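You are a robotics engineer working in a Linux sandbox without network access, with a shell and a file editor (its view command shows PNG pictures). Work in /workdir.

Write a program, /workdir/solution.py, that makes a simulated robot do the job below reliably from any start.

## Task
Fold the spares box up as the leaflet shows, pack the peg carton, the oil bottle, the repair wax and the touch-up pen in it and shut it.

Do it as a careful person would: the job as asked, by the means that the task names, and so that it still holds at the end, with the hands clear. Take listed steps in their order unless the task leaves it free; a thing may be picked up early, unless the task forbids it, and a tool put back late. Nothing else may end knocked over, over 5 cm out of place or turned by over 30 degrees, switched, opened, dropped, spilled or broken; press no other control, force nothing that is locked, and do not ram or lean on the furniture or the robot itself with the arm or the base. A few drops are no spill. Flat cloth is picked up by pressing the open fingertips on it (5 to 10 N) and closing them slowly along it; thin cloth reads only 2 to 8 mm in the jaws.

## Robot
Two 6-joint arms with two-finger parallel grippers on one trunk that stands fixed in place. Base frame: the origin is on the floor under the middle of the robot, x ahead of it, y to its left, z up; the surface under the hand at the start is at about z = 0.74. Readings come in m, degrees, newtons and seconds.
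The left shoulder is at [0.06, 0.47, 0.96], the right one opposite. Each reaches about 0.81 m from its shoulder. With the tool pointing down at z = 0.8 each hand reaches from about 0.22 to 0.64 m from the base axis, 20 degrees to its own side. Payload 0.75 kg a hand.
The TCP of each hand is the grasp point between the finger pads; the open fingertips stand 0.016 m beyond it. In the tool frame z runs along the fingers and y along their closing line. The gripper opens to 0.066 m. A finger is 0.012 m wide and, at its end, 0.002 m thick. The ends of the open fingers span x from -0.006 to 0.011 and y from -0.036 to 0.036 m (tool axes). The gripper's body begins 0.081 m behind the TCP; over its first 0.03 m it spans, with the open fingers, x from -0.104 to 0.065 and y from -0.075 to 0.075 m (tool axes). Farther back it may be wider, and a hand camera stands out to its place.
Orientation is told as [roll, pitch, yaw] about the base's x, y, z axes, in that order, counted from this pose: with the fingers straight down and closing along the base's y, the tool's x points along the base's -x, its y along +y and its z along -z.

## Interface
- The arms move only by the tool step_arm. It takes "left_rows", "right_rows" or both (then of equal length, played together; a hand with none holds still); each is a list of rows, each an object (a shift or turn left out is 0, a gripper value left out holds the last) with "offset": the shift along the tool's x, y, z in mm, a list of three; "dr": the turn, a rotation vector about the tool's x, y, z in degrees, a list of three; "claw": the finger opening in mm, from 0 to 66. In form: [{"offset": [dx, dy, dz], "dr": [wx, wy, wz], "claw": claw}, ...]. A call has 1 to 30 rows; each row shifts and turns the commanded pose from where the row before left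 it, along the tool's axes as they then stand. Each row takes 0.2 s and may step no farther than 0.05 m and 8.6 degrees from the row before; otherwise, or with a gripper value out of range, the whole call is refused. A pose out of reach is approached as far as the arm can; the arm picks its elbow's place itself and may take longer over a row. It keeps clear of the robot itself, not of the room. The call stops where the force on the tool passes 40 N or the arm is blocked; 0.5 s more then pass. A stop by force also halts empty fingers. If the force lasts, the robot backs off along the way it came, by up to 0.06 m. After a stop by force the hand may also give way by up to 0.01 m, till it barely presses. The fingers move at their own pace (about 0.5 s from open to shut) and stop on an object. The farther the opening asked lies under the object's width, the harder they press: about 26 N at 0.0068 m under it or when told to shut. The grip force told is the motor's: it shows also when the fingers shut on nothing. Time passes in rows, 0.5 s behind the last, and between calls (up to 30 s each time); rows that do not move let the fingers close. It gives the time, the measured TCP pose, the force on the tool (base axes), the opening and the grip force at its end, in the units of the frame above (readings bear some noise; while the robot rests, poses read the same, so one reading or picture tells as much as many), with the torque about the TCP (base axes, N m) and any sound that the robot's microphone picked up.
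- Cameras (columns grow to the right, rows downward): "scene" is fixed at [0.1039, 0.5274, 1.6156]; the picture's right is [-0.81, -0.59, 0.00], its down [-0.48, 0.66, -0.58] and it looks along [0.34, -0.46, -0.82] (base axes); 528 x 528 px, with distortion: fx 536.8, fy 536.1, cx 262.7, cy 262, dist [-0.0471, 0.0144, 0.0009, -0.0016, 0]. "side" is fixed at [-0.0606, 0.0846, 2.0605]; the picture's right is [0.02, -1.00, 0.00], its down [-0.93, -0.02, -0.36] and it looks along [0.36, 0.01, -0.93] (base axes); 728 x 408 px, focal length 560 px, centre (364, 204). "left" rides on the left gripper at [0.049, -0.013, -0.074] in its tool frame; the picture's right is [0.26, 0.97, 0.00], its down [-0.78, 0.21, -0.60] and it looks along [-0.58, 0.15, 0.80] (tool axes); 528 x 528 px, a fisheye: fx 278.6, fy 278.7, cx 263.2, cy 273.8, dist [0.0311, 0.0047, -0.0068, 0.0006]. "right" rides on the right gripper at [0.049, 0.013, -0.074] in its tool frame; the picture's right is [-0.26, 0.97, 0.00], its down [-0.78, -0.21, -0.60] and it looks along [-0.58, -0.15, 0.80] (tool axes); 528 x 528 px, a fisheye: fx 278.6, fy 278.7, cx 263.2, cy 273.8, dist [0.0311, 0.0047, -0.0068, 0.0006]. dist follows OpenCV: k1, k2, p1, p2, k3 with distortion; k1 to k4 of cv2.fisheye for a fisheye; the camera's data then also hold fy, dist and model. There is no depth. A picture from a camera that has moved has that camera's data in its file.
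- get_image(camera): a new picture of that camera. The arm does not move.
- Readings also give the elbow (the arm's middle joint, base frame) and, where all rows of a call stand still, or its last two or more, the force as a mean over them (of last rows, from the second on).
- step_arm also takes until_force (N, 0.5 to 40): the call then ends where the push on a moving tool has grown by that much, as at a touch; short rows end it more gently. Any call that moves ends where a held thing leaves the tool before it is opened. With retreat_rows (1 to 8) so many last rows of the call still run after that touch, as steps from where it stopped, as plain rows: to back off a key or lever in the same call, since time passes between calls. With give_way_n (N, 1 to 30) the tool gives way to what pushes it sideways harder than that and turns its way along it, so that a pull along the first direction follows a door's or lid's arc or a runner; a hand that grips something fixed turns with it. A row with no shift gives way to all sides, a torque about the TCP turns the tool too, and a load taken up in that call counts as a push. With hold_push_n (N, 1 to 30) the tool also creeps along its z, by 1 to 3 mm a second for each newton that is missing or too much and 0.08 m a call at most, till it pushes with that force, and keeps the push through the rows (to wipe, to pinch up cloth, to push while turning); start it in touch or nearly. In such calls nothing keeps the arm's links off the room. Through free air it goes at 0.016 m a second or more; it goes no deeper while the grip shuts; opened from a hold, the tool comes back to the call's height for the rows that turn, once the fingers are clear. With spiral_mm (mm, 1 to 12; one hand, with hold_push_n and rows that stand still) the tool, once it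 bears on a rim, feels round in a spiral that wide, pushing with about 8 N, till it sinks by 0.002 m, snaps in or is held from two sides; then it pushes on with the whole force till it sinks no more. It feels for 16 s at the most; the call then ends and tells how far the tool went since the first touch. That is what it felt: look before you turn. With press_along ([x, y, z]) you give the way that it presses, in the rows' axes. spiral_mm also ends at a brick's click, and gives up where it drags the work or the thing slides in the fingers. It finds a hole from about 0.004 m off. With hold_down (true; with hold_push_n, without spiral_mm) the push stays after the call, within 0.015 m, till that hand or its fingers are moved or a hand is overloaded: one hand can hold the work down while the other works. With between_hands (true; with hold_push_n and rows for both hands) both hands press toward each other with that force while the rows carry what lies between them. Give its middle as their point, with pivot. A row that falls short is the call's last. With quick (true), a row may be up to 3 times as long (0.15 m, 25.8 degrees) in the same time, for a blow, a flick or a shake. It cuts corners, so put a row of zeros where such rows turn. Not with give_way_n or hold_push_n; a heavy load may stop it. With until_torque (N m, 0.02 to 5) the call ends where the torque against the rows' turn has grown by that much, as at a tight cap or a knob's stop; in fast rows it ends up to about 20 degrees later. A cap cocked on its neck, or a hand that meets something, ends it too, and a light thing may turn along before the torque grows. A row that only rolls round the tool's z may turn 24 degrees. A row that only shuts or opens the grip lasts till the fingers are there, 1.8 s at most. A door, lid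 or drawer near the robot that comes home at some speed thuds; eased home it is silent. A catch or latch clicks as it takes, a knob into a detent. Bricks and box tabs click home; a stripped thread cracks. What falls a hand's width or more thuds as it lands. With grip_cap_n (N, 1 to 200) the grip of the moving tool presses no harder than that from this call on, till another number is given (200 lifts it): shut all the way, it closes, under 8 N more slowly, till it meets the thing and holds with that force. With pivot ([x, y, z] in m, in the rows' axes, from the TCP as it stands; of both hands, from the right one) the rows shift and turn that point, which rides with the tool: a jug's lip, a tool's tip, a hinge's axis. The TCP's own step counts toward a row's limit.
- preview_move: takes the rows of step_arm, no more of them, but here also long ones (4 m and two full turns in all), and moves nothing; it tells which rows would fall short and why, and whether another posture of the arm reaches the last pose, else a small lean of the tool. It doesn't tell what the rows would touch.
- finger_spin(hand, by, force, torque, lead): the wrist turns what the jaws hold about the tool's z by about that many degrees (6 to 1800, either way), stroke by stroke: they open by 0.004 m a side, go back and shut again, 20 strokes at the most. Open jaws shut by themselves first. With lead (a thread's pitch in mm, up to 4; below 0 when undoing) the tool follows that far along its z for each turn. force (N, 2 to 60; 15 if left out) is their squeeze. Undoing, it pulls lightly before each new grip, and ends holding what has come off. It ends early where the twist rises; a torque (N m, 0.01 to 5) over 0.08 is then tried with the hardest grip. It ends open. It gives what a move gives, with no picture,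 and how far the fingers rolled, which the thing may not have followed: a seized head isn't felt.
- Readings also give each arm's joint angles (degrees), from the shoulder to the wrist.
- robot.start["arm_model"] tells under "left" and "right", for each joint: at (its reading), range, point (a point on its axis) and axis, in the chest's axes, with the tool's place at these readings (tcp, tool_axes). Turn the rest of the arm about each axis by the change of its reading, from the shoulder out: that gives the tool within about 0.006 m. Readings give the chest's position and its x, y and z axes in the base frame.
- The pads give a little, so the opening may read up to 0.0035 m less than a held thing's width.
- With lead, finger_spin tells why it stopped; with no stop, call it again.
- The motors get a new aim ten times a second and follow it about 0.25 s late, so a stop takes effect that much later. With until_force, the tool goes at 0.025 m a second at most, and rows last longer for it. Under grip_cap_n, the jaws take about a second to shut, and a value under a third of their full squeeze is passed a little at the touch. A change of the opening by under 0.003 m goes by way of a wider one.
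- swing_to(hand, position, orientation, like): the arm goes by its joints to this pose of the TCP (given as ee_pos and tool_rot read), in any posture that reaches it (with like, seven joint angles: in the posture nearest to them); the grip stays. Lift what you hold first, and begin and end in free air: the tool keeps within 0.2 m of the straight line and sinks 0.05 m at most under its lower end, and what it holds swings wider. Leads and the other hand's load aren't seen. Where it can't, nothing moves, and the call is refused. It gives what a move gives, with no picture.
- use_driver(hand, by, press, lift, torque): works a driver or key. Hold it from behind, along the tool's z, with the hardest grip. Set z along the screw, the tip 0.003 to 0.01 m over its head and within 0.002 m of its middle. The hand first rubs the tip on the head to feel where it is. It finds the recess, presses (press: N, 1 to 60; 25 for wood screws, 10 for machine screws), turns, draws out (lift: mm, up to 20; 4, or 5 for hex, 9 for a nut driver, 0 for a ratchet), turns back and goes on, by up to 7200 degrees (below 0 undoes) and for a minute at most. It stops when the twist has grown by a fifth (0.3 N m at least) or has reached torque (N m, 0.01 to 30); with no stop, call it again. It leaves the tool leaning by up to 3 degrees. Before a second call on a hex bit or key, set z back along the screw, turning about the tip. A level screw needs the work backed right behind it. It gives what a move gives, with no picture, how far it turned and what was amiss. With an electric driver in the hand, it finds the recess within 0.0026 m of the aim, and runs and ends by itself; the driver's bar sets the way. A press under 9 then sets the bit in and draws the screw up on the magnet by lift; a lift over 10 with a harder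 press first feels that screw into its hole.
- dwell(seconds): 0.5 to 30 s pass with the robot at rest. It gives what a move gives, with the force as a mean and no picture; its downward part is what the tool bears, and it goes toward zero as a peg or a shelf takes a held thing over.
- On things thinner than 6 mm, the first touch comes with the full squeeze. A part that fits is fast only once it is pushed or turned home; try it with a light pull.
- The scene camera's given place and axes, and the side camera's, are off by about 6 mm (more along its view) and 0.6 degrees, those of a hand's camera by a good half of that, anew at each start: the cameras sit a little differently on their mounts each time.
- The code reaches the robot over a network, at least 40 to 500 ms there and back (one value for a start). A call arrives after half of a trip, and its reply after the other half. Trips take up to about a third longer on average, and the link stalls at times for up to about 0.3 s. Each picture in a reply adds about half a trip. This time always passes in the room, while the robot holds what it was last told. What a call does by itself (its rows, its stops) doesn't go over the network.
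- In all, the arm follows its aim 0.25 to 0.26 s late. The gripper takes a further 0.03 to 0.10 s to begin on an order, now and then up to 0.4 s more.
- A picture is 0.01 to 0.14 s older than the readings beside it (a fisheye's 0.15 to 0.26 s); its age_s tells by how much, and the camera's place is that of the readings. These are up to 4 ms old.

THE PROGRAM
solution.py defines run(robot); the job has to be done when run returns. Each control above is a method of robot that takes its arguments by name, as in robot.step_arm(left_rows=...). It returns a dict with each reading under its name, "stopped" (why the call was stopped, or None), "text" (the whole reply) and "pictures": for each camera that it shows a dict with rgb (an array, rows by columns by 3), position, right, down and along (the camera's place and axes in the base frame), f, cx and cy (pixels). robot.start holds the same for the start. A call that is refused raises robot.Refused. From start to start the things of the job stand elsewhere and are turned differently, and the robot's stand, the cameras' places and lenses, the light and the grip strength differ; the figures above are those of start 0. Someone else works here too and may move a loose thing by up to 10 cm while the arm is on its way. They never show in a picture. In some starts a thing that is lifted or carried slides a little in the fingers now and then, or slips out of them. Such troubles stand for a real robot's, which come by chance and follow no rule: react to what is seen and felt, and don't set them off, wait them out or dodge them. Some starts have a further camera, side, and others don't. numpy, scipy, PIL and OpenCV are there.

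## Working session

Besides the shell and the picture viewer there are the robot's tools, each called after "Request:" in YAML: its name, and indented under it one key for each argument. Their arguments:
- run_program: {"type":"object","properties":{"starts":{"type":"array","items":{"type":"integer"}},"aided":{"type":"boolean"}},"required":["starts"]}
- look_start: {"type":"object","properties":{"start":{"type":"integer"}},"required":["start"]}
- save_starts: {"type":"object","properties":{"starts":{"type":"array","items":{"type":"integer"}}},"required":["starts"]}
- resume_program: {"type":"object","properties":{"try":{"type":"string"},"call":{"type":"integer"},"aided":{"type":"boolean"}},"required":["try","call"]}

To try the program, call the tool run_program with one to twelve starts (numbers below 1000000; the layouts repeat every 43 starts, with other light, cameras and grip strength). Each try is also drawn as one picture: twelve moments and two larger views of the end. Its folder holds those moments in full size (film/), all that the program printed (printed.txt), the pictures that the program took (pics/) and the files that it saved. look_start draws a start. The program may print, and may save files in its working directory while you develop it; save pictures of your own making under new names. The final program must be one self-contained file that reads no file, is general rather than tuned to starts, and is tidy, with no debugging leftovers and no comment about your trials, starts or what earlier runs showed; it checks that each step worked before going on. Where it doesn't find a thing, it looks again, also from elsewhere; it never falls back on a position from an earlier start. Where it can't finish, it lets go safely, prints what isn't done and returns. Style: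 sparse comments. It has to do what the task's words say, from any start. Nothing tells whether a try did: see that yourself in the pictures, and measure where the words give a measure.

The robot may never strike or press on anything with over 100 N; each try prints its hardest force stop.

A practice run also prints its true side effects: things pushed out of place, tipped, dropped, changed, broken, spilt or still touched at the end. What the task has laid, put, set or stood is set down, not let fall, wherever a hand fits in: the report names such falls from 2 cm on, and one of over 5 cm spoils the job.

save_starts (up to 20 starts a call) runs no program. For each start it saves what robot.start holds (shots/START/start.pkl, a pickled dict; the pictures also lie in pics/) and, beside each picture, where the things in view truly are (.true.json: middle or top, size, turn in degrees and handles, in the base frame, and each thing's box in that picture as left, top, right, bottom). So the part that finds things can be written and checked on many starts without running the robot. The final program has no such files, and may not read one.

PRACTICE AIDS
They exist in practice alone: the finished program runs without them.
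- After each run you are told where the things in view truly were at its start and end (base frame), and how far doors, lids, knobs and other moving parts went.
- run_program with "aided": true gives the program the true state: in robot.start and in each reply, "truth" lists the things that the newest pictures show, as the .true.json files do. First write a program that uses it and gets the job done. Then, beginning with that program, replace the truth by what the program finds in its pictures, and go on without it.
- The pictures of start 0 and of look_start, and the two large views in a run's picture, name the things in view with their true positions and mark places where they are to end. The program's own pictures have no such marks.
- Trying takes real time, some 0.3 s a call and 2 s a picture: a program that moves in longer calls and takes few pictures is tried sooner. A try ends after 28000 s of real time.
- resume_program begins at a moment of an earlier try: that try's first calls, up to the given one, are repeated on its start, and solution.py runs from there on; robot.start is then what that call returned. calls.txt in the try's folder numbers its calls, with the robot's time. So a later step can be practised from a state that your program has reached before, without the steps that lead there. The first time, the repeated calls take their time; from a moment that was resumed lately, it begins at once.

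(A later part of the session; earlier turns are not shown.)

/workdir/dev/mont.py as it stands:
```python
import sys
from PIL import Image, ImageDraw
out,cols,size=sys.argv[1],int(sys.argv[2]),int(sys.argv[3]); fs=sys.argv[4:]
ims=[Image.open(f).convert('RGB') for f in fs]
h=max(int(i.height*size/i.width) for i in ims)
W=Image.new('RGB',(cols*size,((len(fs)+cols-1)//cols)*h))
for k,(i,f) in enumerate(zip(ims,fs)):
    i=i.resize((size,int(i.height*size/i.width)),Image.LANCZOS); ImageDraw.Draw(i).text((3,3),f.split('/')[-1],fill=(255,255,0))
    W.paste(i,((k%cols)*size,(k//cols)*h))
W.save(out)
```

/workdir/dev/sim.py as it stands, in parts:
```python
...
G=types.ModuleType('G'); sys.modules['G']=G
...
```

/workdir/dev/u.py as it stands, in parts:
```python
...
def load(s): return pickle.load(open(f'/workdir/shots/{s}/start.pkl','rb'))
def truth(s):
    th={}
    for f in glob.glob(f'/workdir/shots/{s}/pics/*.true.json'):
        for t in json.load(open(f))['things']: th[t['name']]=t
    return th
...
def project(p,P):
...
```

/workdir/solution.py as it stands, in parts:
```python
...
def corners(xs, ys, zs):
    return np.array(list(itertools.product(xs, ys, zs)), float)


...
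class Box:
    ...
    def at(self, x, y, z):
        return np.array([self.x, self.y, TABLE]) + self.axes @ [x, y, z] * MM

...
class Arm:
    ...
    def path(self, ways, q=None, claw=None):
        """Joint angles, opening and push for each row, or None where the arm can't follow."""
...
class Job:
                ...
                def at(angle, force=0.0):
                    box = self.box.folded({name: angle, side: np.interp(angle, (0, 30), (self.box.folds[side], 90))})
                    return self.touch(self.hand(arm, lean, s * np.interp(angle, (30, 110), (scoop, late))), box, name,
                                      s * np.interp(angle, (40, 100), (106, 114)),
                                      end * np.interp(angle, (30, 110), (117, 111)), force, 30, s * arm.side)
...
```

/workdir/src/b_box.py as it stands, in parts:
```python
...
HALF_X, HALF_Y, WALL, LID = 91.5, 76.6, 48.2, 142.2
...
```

Request:
resume_program:
  try: "041_start16"
  call: 283
  aided: true

```text
start 16: the program ran to its end; ended at 774 s after 45 calls; force stops 0; side effects: none; picture: runs/045_start16/film.png
truly, at the start (base frame, m): spares box middle [0.39, -0.015, 0.741], turned 166.0 degrees; peg carton middle [0.272, 0.236, 0.753], turned 25.0 degrees; spares box inside top [0.39, -0.017, 0.743], turned 166.0 degrees; oil bottle middle [0.418, 0.223, 0.753], turned -143.0 degrees; repair wax middle [0.542, 0.26, 0.751], turned 44.0 degrees; touch-up pen middle [0.552, 0.176, 0.748], turned 179.0 degrees; screw-in leg middle [0.35, 0.325, 0.789], turned -90.0 degrees; screw-in leg middle [0.35, 0.412, 0.789], turned -90.0 degrees; screw-in leg middle [0.26, 0.325, 0.789], turned -90.0 degrees; screw-in leg middle [0.26, 0.412, 0.789], turned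 -90.0 degrees; orange locking pin middle [0.44, 0.365, 0.759], turned -90.0 degrees; orange locking pin middle [0.44, 0.415, 0.759], turned -90.0 degrees; orange locking pin middle [0.49, 0.365, 0.759], turned -90.0 degrees; orange locking pin middle [0.49, 0.415, 0.759], turned -90.0 degrees; spares box right back ear middle [0.254, -0.084, 0.741], turned to 0.0 degrees (shut 90.0, open 0.0); spares box right side middle [0.278, 0.013, 0.741], turned to 0.0 degrees (shut 90.0, open 0.0)
truly, at the end (base frame, m): spares box middle [0.386, -0.074, 0.741], turned -161.0 degrees; peg carton middle [0.272, 0.236, 0.753], turned 25.0 degrees; spares box inside top [0.386, -0.076, 0.743], turned -161.0 degrees; oil bottle middle [0.418, 0.223, 0.753], turned -143.0 degrees; repair wax middle [0.542, 0.26, 0.751], turned 44.0 degrees; touch-up pen middle [0.552, 0.176, 0.748], turned 179.0 degrees; spares box wall top middle [0.362, -0.004, 0.79], turned to 87.3 degrees (shut 90.0, open 0.0); spares box back wall middle [0.41, -0.147, 0.766], turned to 87.6 degrees (shut 90.0, open 0.0); spares box front wall middle [0.361, -0.001, 0.766], turned to 89.4 degrees (shut 90.0, open 0.0); spares box inner wall middle [0.363, -0.008, 0.766], turned to 91.8 degrees (shut 90.0, open 0.0); spares box lid flap middle [0.365, -0.012, 0.767], turned to 86.2 degrees (shut 90.0, open 0.0); spares box lid middle [0.388, -0.08, 0.788], turned to 93.5 degrees (shut 90.0, open 0.0); spares box right lid wing middle [0.307, -0.105, 0.77], turned to 99.1 degrees (shut 90.0, open 0.0); spares box right side middle [0.299, -0.103, 0.766], turned to 91.4 degrees (shut 90.0, open 0.0); spares box left side middle [0.472, -0.045, 0.766], turned to 91.2 degrees (shut 90.0, open 0.0); screw-in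 leg middle [0.35, 0.325, 0.789], turned -90.0 degrees
truly, parts that move: spares box right back ear turns from 90 (shut) to 0 (open) degrees: 0 at the start, 0 to 92.4 on the way, 91.8 at the end; spares box right side turns from 90 (shut) to 0 (open) degrees: 0 at the start, 0 to 91.4 on the way, 91.4 at the end; spares box front wall turns from 90 (shut) to 0 (open) degrees: 90 at the start, 89.4 to 90.5 on the way, 89.4 at the end; spares box inner wall turns from 90 (shut) to 0 (open) degrees: 92.4 at the start, 91.7 to 92.4 on the way, 91.8 at the end; spares box wall top turns from 90 (shut) to 0 (open) degrees: 88.2 at the start, 87.3 to 88.2 on the way, 87.3 at the end; spares box lid flap turns from 90 (shut) to 0 (open) degrees: 79.8 at the start, 79.7 to 114.5 on the way, 86.2 at the end; spares box lid turns from 90 (shut) to 0 (open) degrees: -0.4 at the start, -1.2 to 93.6 on the way, 93.5 at the end; spares box left side turns from 90 (shut) to 0 (open) degrees: 91.2 at the start, 91.2 to 91.2 on the way, 91.2 at the end
690 start|L2,81,58 F0,-1,1|R0,-233,148 F2,1,0|B382,-69,18,0 front89 inner92 rim88 flap80 ns91 fs91 fw97 nw99 nbe92 back26 fbe92  
718 up|L0,72,54 F-1,2,13|R-1,20,103 F2,0,0|B383,-71,18,0 lid61 back91 ffe90  
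722 ready|L0,90,85 F0,1,-1|R-1,23,94 F2,0,0|B382,-68,18,0 lid66  
725 tuck|L-4,58,77 F0,1,-2|R-1,22,95 F1,-1,3|B384,-69,18,0 flap114  
726 down|L-6,64,61 F0,1,-1|R-2,29,83 F2,0,0|B385,-72,18,0 flap110 lid73  
728 down|L-5,68,56 F-1,1,0|R0,32,73 F0,-2,3|B386,-74,19,0 flap100 lid80  
730 down|L-6,75,55 F0,0,-1|R-2,35,61 F1,1,0|B386,-74,19,0 flap94 lid86  
734 down|L-2,133,88 F-1,0,0|R-1,36,51 F1,1,0|B386,-74,19,0 flap89 lid91  
736 down|L-2,133,88 F0,0,0|R-2,33,49 F0,1,3|B386,-74,19,0 flap86 lid94 back89  
740 eased|L-2,133,88 F0,0,0|R-1,35,51 F0,0,0|B386,-74,19,0   
743 eased|L-1,133,88 F0,0,-1|R-1,37,63 F0,0,0|B386,-74,19,0   
748 shut|L-1,133,88 F-1,0,0|R-46,-99,111 F1,1,-1|B386,-74,19,0   
769 later|L-1,133,88 F-1,0,-1|R-46,-99,112 F0,0,0|B386,-74,19,0
```

```bash
cd /workdir
cat dev/lay.py dev/top.py dev/fit0.py
```

```text
from u import *
import sys
sys.path.insert(0,'.')
from sim import G
ims=[]
for n in range(20):
    im=np.full((250,380,3),255,np.uint8); S=350
    P=lambda x,y:(int((0.45-y)*S),int((0.82-x)*S))
    T=[x for f in glob.glob(f'/workdir/shots/{n}/pics/*.true.json') for x in json.load(open(f))['things']]
    L=[x for x in T if x['name']=='screw-in leg']; o=np.min([x['centre'] for x in L],0); e=o[0]-.075; ry=o[1]-.76
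    cv2.rectangle(im,P(e,.5),P(.9,ry),(200,230,200),-1)
    t=truth(n); b=t['spares box']; B=G.Box(*b['centre'][:2],b['yaw']%360-180,{})
    for k,(_,_,_,poly) in G.PANELS.items(): cv2.fillPoly(im,[np.array([P(*B.on(k,*p)[:2]) for p in poly])],(190,150,100))
    B=G.Box(max(.397,e+.155),-.11,0,{})
    for k,(_,_,_,poly) in G.PANELS.items(): cv2.polylines(im,[np.array([P(*B.on(k,*p)[:2]) for p in poly])],True,(120,120,120))
    for x in T:
        if x['name'].startswith('spares box') and 'leaflet' not in x['name'] or 'size' not in x or 'centre' not in x: continue
        c=x['centre'];s=x['size'];a=np.radians(x.get('yaw',0) or 0)
        pts=[P(c[0]+i*s[0]/2*np.cos(a)-j*s[1]/2*np.sin(a),c[1]+i*s[0]/2*np.sin(a)+j*s[1]/2*np.cos(a)) for i,j in((1,1),(1,-1),(-1,-1),(-1,1))]
        cv2.polylines(im,[np.array(pts)],True,(255,0,0) if x['name'] in('peg carton','oil bottle','repair wax','touch-up pen') else (0,0,0))
    cv2.putText(im,f'{n} e{e:.3f} y{o[1]:.3f}',(200,14),0,.45,(0,0,200),1); ims.append(im)
Image.fromarray(np.vstack([np.hstack(ims[i:i+4]) for i in range(0,20,4)])).save('/workdir/v/a.png')
print(sorted({x['name'] for x in T}))
from u import *
import sys
ims=[]
for s in map(int,sys.argv[1:]):
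    st=load(s); p=st['pictures']['side']
    for k in ['position','right','down','along']: p[k]=np.array(p[k])
    im=rect(p,(0,0),0,(0.05,.8),(-.8,.6),.74,.003)[::-1,::-1].copy()
    for y in(-.47,.47): cv2.circle(im,(int((.6-y)/.003),int((.8-.06)/.003)),int(.58/.003),(255,255,0),1)
    cv2.line(im,(0,int((.8-.18)/.003)),(999,int((.8-.18)/.003)),(255,0,0),1)
    cv2.putText(im,str(s),(5,20),0,.7,(255,255,0),2); ims.append(im)
Image.fromarray(np.vstack([np.hstack(ims[i:i+3]) for i in range(0,len(ims),3)])).save('../v/a.png')
from u import *; from kin import *; from lib0 import *
from scipy.optimize import least_squares
from scipy.ndimage import map_coordinates
half=[(0,-175.8),(31,-175.8),(35,-178.6),(65,-178.6),(69,-175.8),(85.8,-175.8),(88.8,-131.4),(88.8,-124.8),(92.5,-124.8),(94.5,-124.8),(94.5,-131.7),(127.5,-131.7),(137.6,-112.5),(137.6,-73.3),(139.8,-73.3),(139.8,73.3),(137.6,73.3),(137.6,109),(128,127.2),(94.5,127.2),(87.7,130),(96,132),(104,138),(116,151),(127.2,172),(127.2,245),(87.7,259.5),(87.7,267),(82,267),(71,307)]
OUT=np.array(half+[(-x,y) for x,y in half[:0:-1]])/1000
def samples(poly,step=.004,minlen=.012):
    P=[];N=[];I=[]
    for i,(a,b) in enumerate(zip(poly,np.roll(poly,-1,0))):
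        L=np.linalg.norm(b-a)
        if L<minlen: continue
        n=max(1,int((L-.004)/step)); d=(b-a)/L
        for t in (np.arange(n)+.5)/n: P.append(a+d*(.002+t*(L-.004))); N.append([d[1],-d[0]]); I.append(i)
    return np.array(P),np.array(N),np.array(I)
def moved(p,x,c):
    q=dict(p); R=rodr(x[3:]); q['position']=c+R@(p['position']-c)+x[:3]
    for k in('right','down','along'): q[k]=R@p[k]
    return q
def feat(rgb):
    f=cv2.GaussianBlur(rgb.astype(np.float32),(0,0),.7); return (f[...,0]-f[...,1]),f.sum(2)/3
def fit(p,c,yaw,tcp,out=OUT,x0=None):
    P,N,I=samples(out); a=np.radians(yaw); R=np.array([[np.cos(a),-np.sin(a)],[np.sin(a),np.cos(a)]])
    P=np.c_[P@R.T+c[:2],np.full(len(P),.743)]; N=np.c_[N@R.T,np.zeros(len(N))]
    F,V=feat(p['rgb']); x=np.zeros(6) if x0 is None else x0
    for rad in ([30,30,20,14,8,5,4,4] if x0 is None else [4,4]):
        q=moved(p,x,tcp); P[:,2]=np.where(((q['position']-P)*N).sum(1)>0,.740,.743)
        uv=project(q,P); t=project(q,P+np.cross(N,[0,0,1])*.001)-uv; n=np.c_[t[:,1],-t[:,0]]; n/=np.linalg.norm(n,axis=1)[:,None]
        n*=np.sign(((project(q,P+N*.001)-uv)*n).sum(1))[:,None]
        s=np.arange(-rad-3,rad+3.1,.5); S=uv[:,None]+n[:,None]*s[None,:,None]
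        f=map_coordinates(F,[S[...,1],S[...,0]],order=1,cval=0); v=map_coordinates(V,[S[...,1],S[...,0]],order=1,cval=0)
        g=f[:,4:-8]-f[:,8:-4]; fi=f[:,:-12]/(v[:,:-12]+5); fo=f[:,12:]/(v[:,12:]+5)
        g=np.where((fi>.12)&(fo<-.03)&(v[:,12:]>30)&(v[:,:-12]>45),g,0)
        k=g.argmax(1); ok=g.max(1)>8; ar=np.arange(len(k))
        W=np.stack([f[ar,k+6+j] for j in range(-6,7)],1); w=(W-W[:,-1:])/(W[:,:1]-W[:,-1:]+1e-6)
        d=s[6:-6][k]+(w.sum(1)-6.5)*.5
        tg=(uv+n*d[:,None])[ok]
        if ok.sum()<20: return None
        def res(x): return np.r_[((project(moved(p,x,tcp),P[ok])-tg)*n[ok]).sum(1),x[:3]/.01,x[3:]/.08]
        sol=least_squares(res,x,loss='cauchy',f_scale=max(.5,rad/6),x_scale=[.001]*3+[.01]*3,max_nfev=15); x=sol.x
    r=res(x)[:-6]; sc=((project(q,P+N*.001)-uv)*n).sum(1)[ok]
    return x,r,I[ok],P[ok],-r/sc,sol.jac[:-6].T@sol.jac[:-6]
if __name__=='__main__':
    np.set_printoptions(precision=1)
    acc=[];RES={}
    for s in [0,9,11,16]:
        L=pickle.load(open(f'/workdir/runs/003_start{s}/log.pkl','rb'))
        for i,e in enumerate(L):
            if e['tag']!='pic': continue
            c,yaw,_=boxpose(e); h=e['cam']; tcp,Rt=pose(e['r'],h)
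            o=fit(e['pic'],np.array(c),yaw,tcp)
            if o is None: continue
            x,r=o[:2]; RES[s,i]=o; continue
            if 0: print(s,h,x[:3]*1000,np.degrees(x[3:]),'tool',np.degrees(Rt.T@x[3:]),len(r),np.median(abs(r)).round(2),o[5][:3]*1000)
            if np.median(abs(r))<.5 and len(r)>120:
                im=rect(moved(e['pic'],x,tcp),c,yaw,(-.15,.15),(-.19,.32),.743,.0003).astype(np.float32)
                im[im.sum(2)<150]=np.nan
                if s==9 and len(acc)<14: acc.append(im.astype(np.float16))
    pickle.dump(RES,open('/tmp/res.pkl','wb'))
    raise SystemExit
    im=np.nan_to_num(np.nanmedian(np.array(acc),0)).astype(np.uint8)
    Image.fromarray(im).save('/workdir/v/tmpl.png')
    for x,y in OUT: cv2.circle(im,(int((y+.19)/.0003),int((x+.15)/.0003)),2,(0,0,255),-1)
    Image.fromarray(im).save('/workdir/v/a.png')
```

```bash
cd /workdir/dev; python3 lay.py; cd ..; python3 dev/mont.py v/b.png 5 390 $(for i in $(seq 0 19); do echo shots/$i/pics/000_scene.png; done)
```

```text
['oil bottle', 'orange locking pin', 'peg carton', 'repair wax', 'screw-in leg', 'spares box', 'spares box back wall', 'spares box inside', 'spares box right back ear', 'spares box right side', 'touch-up pen']
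```

View /workdir/v/a.png

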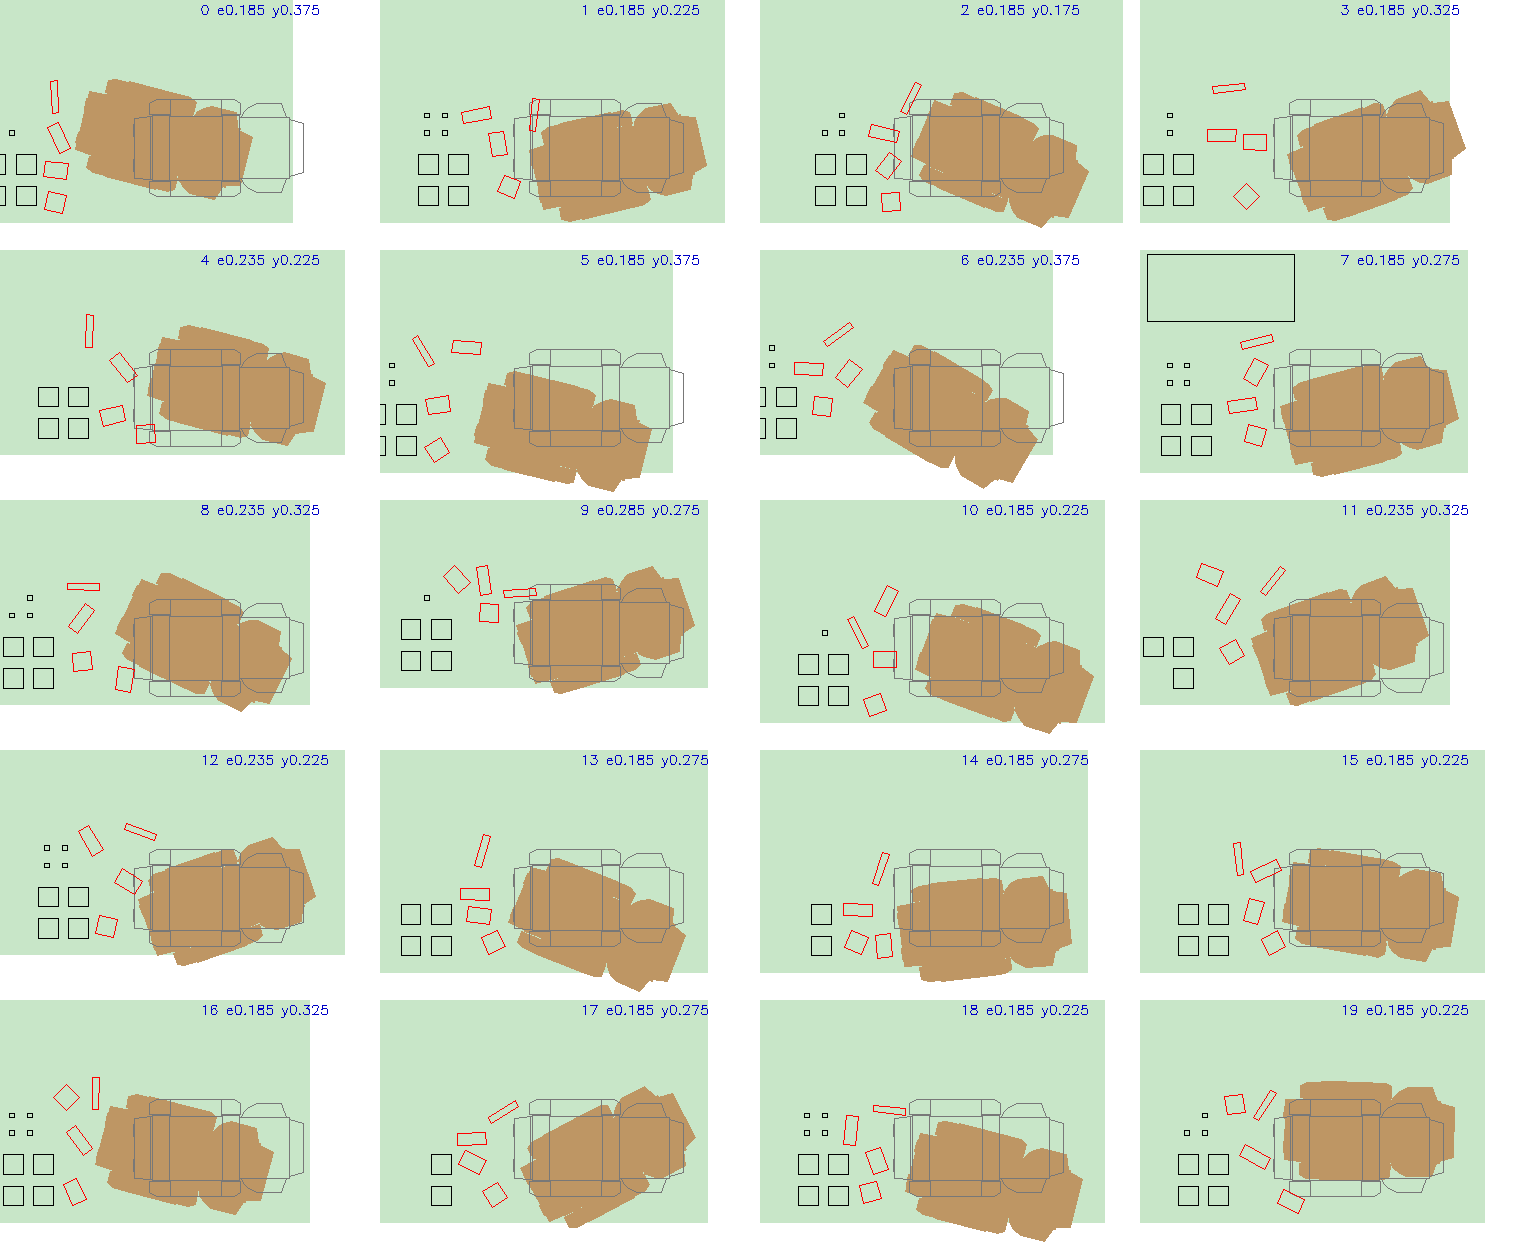

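View /workdir/v/b.png

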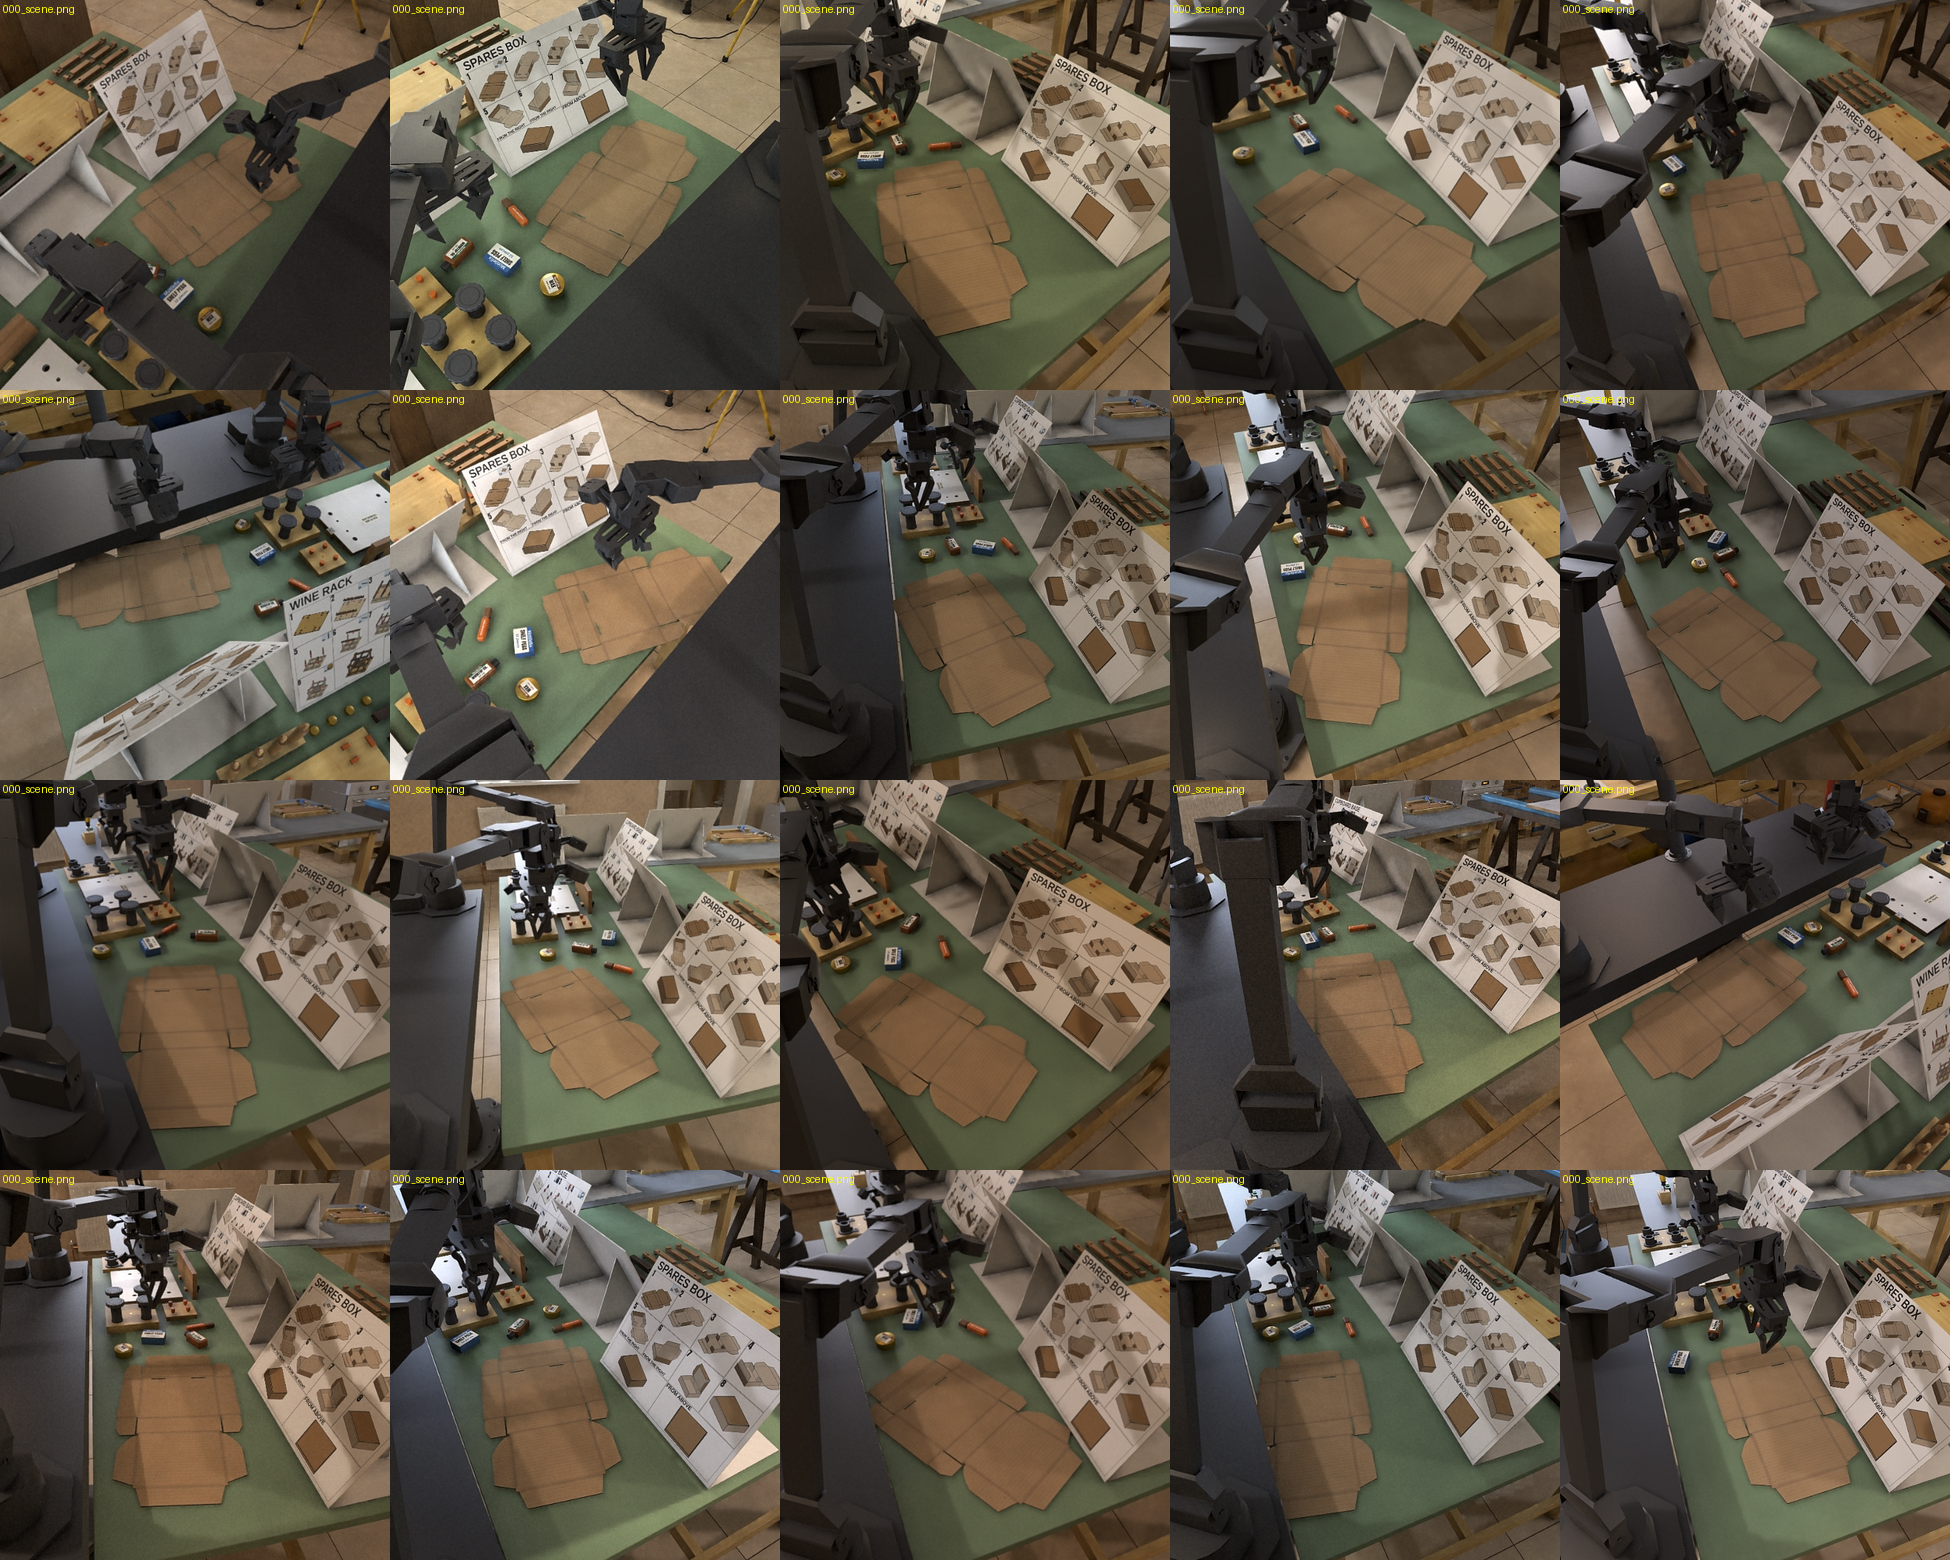

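```bash
cd /workdir/dev; cat > /tmp/c.py <<'E'
import sys; sys.path.insert(0,'/workdir/dev')
from u import *
from sim import G
import matplotlib
E
python3 /tmp/c.py 2>&1 | tail -1; cat > /tmp/c.py <<'E'
import sys; sys.path.insert(0,'/workdir/dev')
from u import *
from sim import G
np.set_printoptions(precision=2,suppress=True,linewidth=200)
st=load(0); print(st.keys()); print({k:(v if k!='rgb' else v.dtype) for k,v in st['pictures']['left'].items()}); print({k:v for k,v in st['pictures']['side'].items() if k!='rgb'})
for n in range(20):
    st=load(n); b=truth(n)['spares box']; B=G.Box(*b['centre'][:2],b['yaw']%360-180,{}); out=[]
    for c,p in st['pictures'].items():
        for k in('position','right','down','along'): p[k]=np.array(p[k])
        f=cv2.GaussianBlur(p['rgb'].astype(np.float32),(0,0),1)+4
        a=np.log(f[...,0]/f[...,1]); bb=np.log(f[...,1]/f[...,2]); v=f[...,1]
        def S(P):
            uv=project(p,P).round().astype(int); ok=(uv>=0).all(1)&(uv<f.shape[1::-1]).all(1); uv=uv[ok]
            return np.c_[a[uv[:,1],uv[:,0]],bb[uv[:,1],uv[:,0]],v[uv[:,1],uv[:,0]]]
        C=S(np.array([B.at(x,y,3) for x in range(-80,80,5) for y in range(-250,160,5)])); C=C[C[:,0]>.18]
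        T=S(G.corners(np.arange(.3,.55,.005),np.arange(-.38,.2,.005),[.74])); T=T[(T[:,0]<-.08)&(T[:,1]>.12)]
        q=lambda X:'%.2f %.2f %3.0f'%tuple(np.median(X,0)) if len(X)>30 else '-'
        out.append(f'{c[:2]} {q(C)} /{q(T)}')
    print(n,' | '.join(out))
E
python3 /tmp/c.py; cat ../runs/022_start16/solution.py | tail -22; cat ../runs/022_start16/printed.txt | cut -c1-150
```

```text
ModuleNotFoundError: No module named 'matplotlib'
dict_keys(['stopped', 'text', 'time', 'left_ee_pos', 'left_tool_rot', 'left_force', 'left_wrist_torque', 'left_grip_width', 'left_finger_force', 'left_joint angles', 'left_elbow', 'right_ee_pos', 'right_tool_rot', 'right_force', 'right_wrist_torque', 'right_grip_width', 'right_finger_force', 'right_joint angles', 'right_elbow', 'chest position', 'chest axes', 'pictures', 'arm_model'])
{'position': array([0.3 , 0.43, 1.07]), 'right': array([-0.26,  0.97,  0.  ]), 'down': array([0.78, 0.21, 0.59]), 'along': array([ 0.57,  0.15, -0.81]), 'f': 278.6, 'cx': 263.2, 'cy': 273.8, 'fy': 278.7, 'dist': array([ 0.03,  0.  , -0.01,  0.  ]), 'model': 'fisheye', 'age_s': 0.214, 'rgb': dtype('uint8')}
{'position': array([-0.06,  0.08,  2.06]), 'right': array([ 0.02, -1.  ,  0.  ]), 'down': array([-0.93, -0.02, -0.36]), 'along': array([ 0.36,  0.01, -0.93]), 'f': 560.5, 'cx': 364.0, 'cy': 204.0, 'age_s': 0.098}
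0 sc 0.24 0.31  97 /-0.10 0.29  95 | ri 0.26 0.34 110 /-0.08 0.31 106 | le 0.22 0.31 125 /-0.11 0.29 111 | si 0.27 0.32  76 /-0.08 0.31  78
1 sc 0.19 0.32 116 /-0.16 0.28 112 | ri 0.20 0.30 133 /-0.13 0.25 115 | le 0.20 0.28 146 /-0.13 0.24 129 | si 0.18 0.27 114 /-0.17 0.21 106
2 sc 0.26 0.40 109 /-0.09 0.37  98 | ri 0.23 0.37 138 /-0.10 0.34 120 | le 0.22 0.42 131 /-0.11 0.38 101 | si 0.27 0.39 105 /-0.08 0.35  93
3 sc 0.23 0.32 107 /-0.12 0.27 107 | ri 0.19 0.30 106 /-0.18 0.25 123 | le 0.26 0.34 124 /-0.09 0.30 130 | si 0.23 0.36 108 /-0.12 0.32 105
4 sc 0.27 0.33  94 /-0.09 0.26  96 | ri 0.22 0.31 120 /-0.12 0.26  97 | le 0.22 0.31 102 /-0.13 0.28  84 | si 0.24 0.33  81 /-0.10 0.28  74
5 sc 0.19 0.27  93 /-0.15 0.21 116 | ri 0.19 0.27 116 /-0.15 0.25 127 | le 0.20 0.26 105 /-0.16 0.23 106 | si 0.19 0.26  93 /-0.16 0.22 107
6 sc 0.25 0.33 134 /-0.10 0.28 138 | ri 0.27 0.35 155 /-0.09 0.27 158 | le 0.25 0.36  91 /-0.12 0.32  94 | si 0.26 0.34 119 /-0.09 0.31 125
7 sc 0.24 0.34  96 /-0.11 0.26  88 | ri 0.25 0.35 122 /-0.09 0.31 109 | le 0.28 0.32  99 /-0.08 0.26 118 | si 0.26 0.33  96 /-0.09 0.27  89
8 sc 0.24 0.33 116 /-0.10 0.27 116 | ri 0.20 0.31 135 /-0.14 0.26 132 | le 0.25 0.33 106 /-0.10 0.30 104 | si 0.22 0.31  86 /-0.13 0.28  85
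9 sc 0.25 0.30  85 /-0.09 0.21  85 | ri 0.22 0.25 118 /-0.13 0.21 115 | le 0.26 0.29 105 /-0.09 0.26 105 | si 0.20 0.24  98 /-0.15 0.20  93
10 sc 0.27 0.34  97 /-0.09 0.26  92 | ri 0.25 0.34 112 /-0.10 0.29 106 | le 0.26 0.35 122 /-0.08 0.30 113 | si 0.24 0.32 114 /-0.11 0.27 104
11 sc 0.24 0.33 121 /-0.10 0.24 128 | ri 0.19 0.32 145 /-0.13 0.28 146 | le 0.21 0.32 118 /-0.13 0.28 116 | si 0.24 0.32 100 /-0.11 0.28  99
12 sc 0.30 0.39  93 /- | ri 0.28 0.36 102 /- | le 0.28 0.37 104 /-0.08 0.32 111 | si 0.28 0.36 102 /-0.08 0.31  98
13 sc 0.25 0.31 108 /-0.10 0.26 112 | ri 0.30 0.32 106 /- | le 0.23 0.29 125 /-0.11 0.26 126 | si 0.24 0.27 108 /-0.11 0.23 107
14 sc 0.27 0.31  95 /-0.09 0.23 104 | ri 0.27 0.32 116 /-0.08 0.27 130 | le 0.26 0.33 118 /-0.09 0.30 124 | si 0.26 0.32 108 /-0.09 0.28 111
15 sc 0.31 0.38 104 /- | ri 0.28 0.37 125 /- | le 0.24 0.34 118 /-0.11 0.29 109 | si 0.28 0.38  91 /-0.08 0.31  84
16 sc 0.26 0.32  98 /-0.10 0.24  96 | ri 0.29 0.35 144 /-0.12 0.24 139 | le 0.30 0.35  95 /-0.10 0.25 102 | si 0.26 0.39  87 /-0.13 0.29  87
17 sc 0.30 0.35  93 /- | ri 0.26 0.35 113 /-0.09 0.31 112 | le 0.28 0.34 119 /-0.08 0.30 116 | si 0.28 0.35 103 /-0.08 0.30 103
18 sc 0.22 0.29  86 /-0.13 0.22  93 | ri 0.24 0.31 104 /-0.11 0.26 116 | le 0.24 0.31 102 /-0.12 0.27 112 | si 0.23 0.30  95 /-0.12 0.26  96
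19 sc 0.25 0.30 111 /-0.11 0.22 111 | ri 0.22 0.30 115 /-0.13 0.23 121 | le 0.26 0.32 111 /-0.09 0.28 116 | si 0.34 0.37  82 /-
        self.hold(L, 0, 30)
        self.eyes.look()
        self.fold_side(R, 1)
        self.leave(L)
        self.hold(R, 0, -30, tilts=(0, 10, -10))
        self.eyes.look()
        self.fold_side(L, -1)
        self.fold_ear(L, -1)
        self.fold_ear(L, 1)
        self.leave(R)
        self.hold(L, 0, 20, leans=(35, 42, 25), tilts=(0, -10, -20))
        self.eyes.look()
        self.fold_ear(R, 1)
        self.fold_ear(R, -1)
        self.leave(L)


def run(robot):
    j=Job(robot); j.eyes.look()
    j.square_up((max(.397,j.eyes.edge+.155),float(os.environ.get('Y',-.11)),0)); j.eyes.look(); j.eyes.say('square')
    j.walls()
    print(j.eyes.things.get('spares box leaflet'))
11 drag|L-145,405,298 F0,0,1|R6,-73,3 F-2,0,4|B400,-92,-15,0   
32 drag|L-13,142,6 F4,1,8|R4,-212,3 F-4,0,8|B404,-92,-3,0   
45 drag|L-10,224,108 F0,0,-1|R-2,-50,2 F0,1,6|B398,-112,-3,0   
48 square|L-10,224,108 F1,-1,0|R1,-109,110 F0,0,0|B398,-112,-3,0   
66 up|L-104,-1,7 F-5,-3,18|R93,8,99 F10,0,2|B392,-113,-3,23 ns23 back6 fs6 front2  
76 up|L-89,-1,7 F-7,0,18|R68,8,149 F4,-2,1|B377,-112,-3,41 ns41 back13  
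83 tilted|L-113,61,105 F1,-1,0|R112,-53,108 F1,0,0|B400,-113,-3,0 ns13 back0 fs1  
100 up|L-71,1,90 F-6,1,-1|R107,5,7 F6,0,16|B403,-110,-4,16 ns53 back4 fs16  
110 up|L-44,1,137 F-1,-5,1|R92,6,7 F6,-1,16|B416,-107,-6,37 ns45 back11 fs37  
116 tilted|L-113,47,106 F0,0,-1|R116,-53,108 F2,-1,0|B397,-105,-6,0 ns26 back0 fs11  
130 bite|L0,28,6 F0,0,17|R97,1,27 F3,-4,0|B398,-106,-6,0 fs36  
134 over|L1,28,7 F0,-1,18|R28,6,35 F7,3,5|B397,-106,-6,0 fbe-13 fs141 front0 ffe-13  
139 side|L1,28,7 F1,-1,17|R91,-19,108 F1,1,0|B397,-106,-6,0 fbe-2 fs75 ffe-2  
156 bite|L-86,8,21 F-4,-1,1|R-3,-24,7 F4,4,9|B398,-107,-7,0 ns48  
161 over|L-33,10,27 F-8,3,10|R-4,-25,7 F4,3,11|B401,-109,-7,0 nbe-18 ns143 nfe-18  
166 side|L-94,31,104 F1,-1,0|R-4,-25,7 F3,1,12|B401,-109,-7,0 nbe-4 ns75 nfe-4  
175 over|L-83,47,32 F1,-1,0|R-4,-25,7 F3,2,11|B401,-109,-8,0 ns63 nfe146  
180 ear|L-77,120,108 F1,-1,-1|R-4,-25,7 F3,2,10|B401,-109,-8,0 nfe76  
189 over|L77,52,37 F-2,4,1|R-4,-24,7 F2,0,12|B399,-109,-7,0 fs64 ffe134  
194 ear|L79,125,105 F3,-1,0|R-3,-24,7 F1,1,12|B399,-109,-7,0 ffe70  
212 over|L0,18,6 F2,-4,17|R77,-48,41 F-1,-1,0|B400,-111,-7,0 fbe134  
216 ear|L0,18,6 F2,-4,17|R82,-113,110 F1,0,0|B400,-111,-7,0 fbe69  
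226 over|L0,18,6 F1,-3,18|R-88,-48,41 F2,0,-1|B400,-111,-7,0 nbe147  
230 ear|L0,18,6 F0,-3,18|R-83,-112,114 F0,0,0|B400,-111,-7,0 nbe77  
{'name': 'spares box leaflet', 'centre': [0.66, -0.207, 0.873], 'size': [0.42, 0.193, 0.265], 'yaw': -90.0, 'tilt': 0, 'foot_top_z': [0.74, 1.005]}
```

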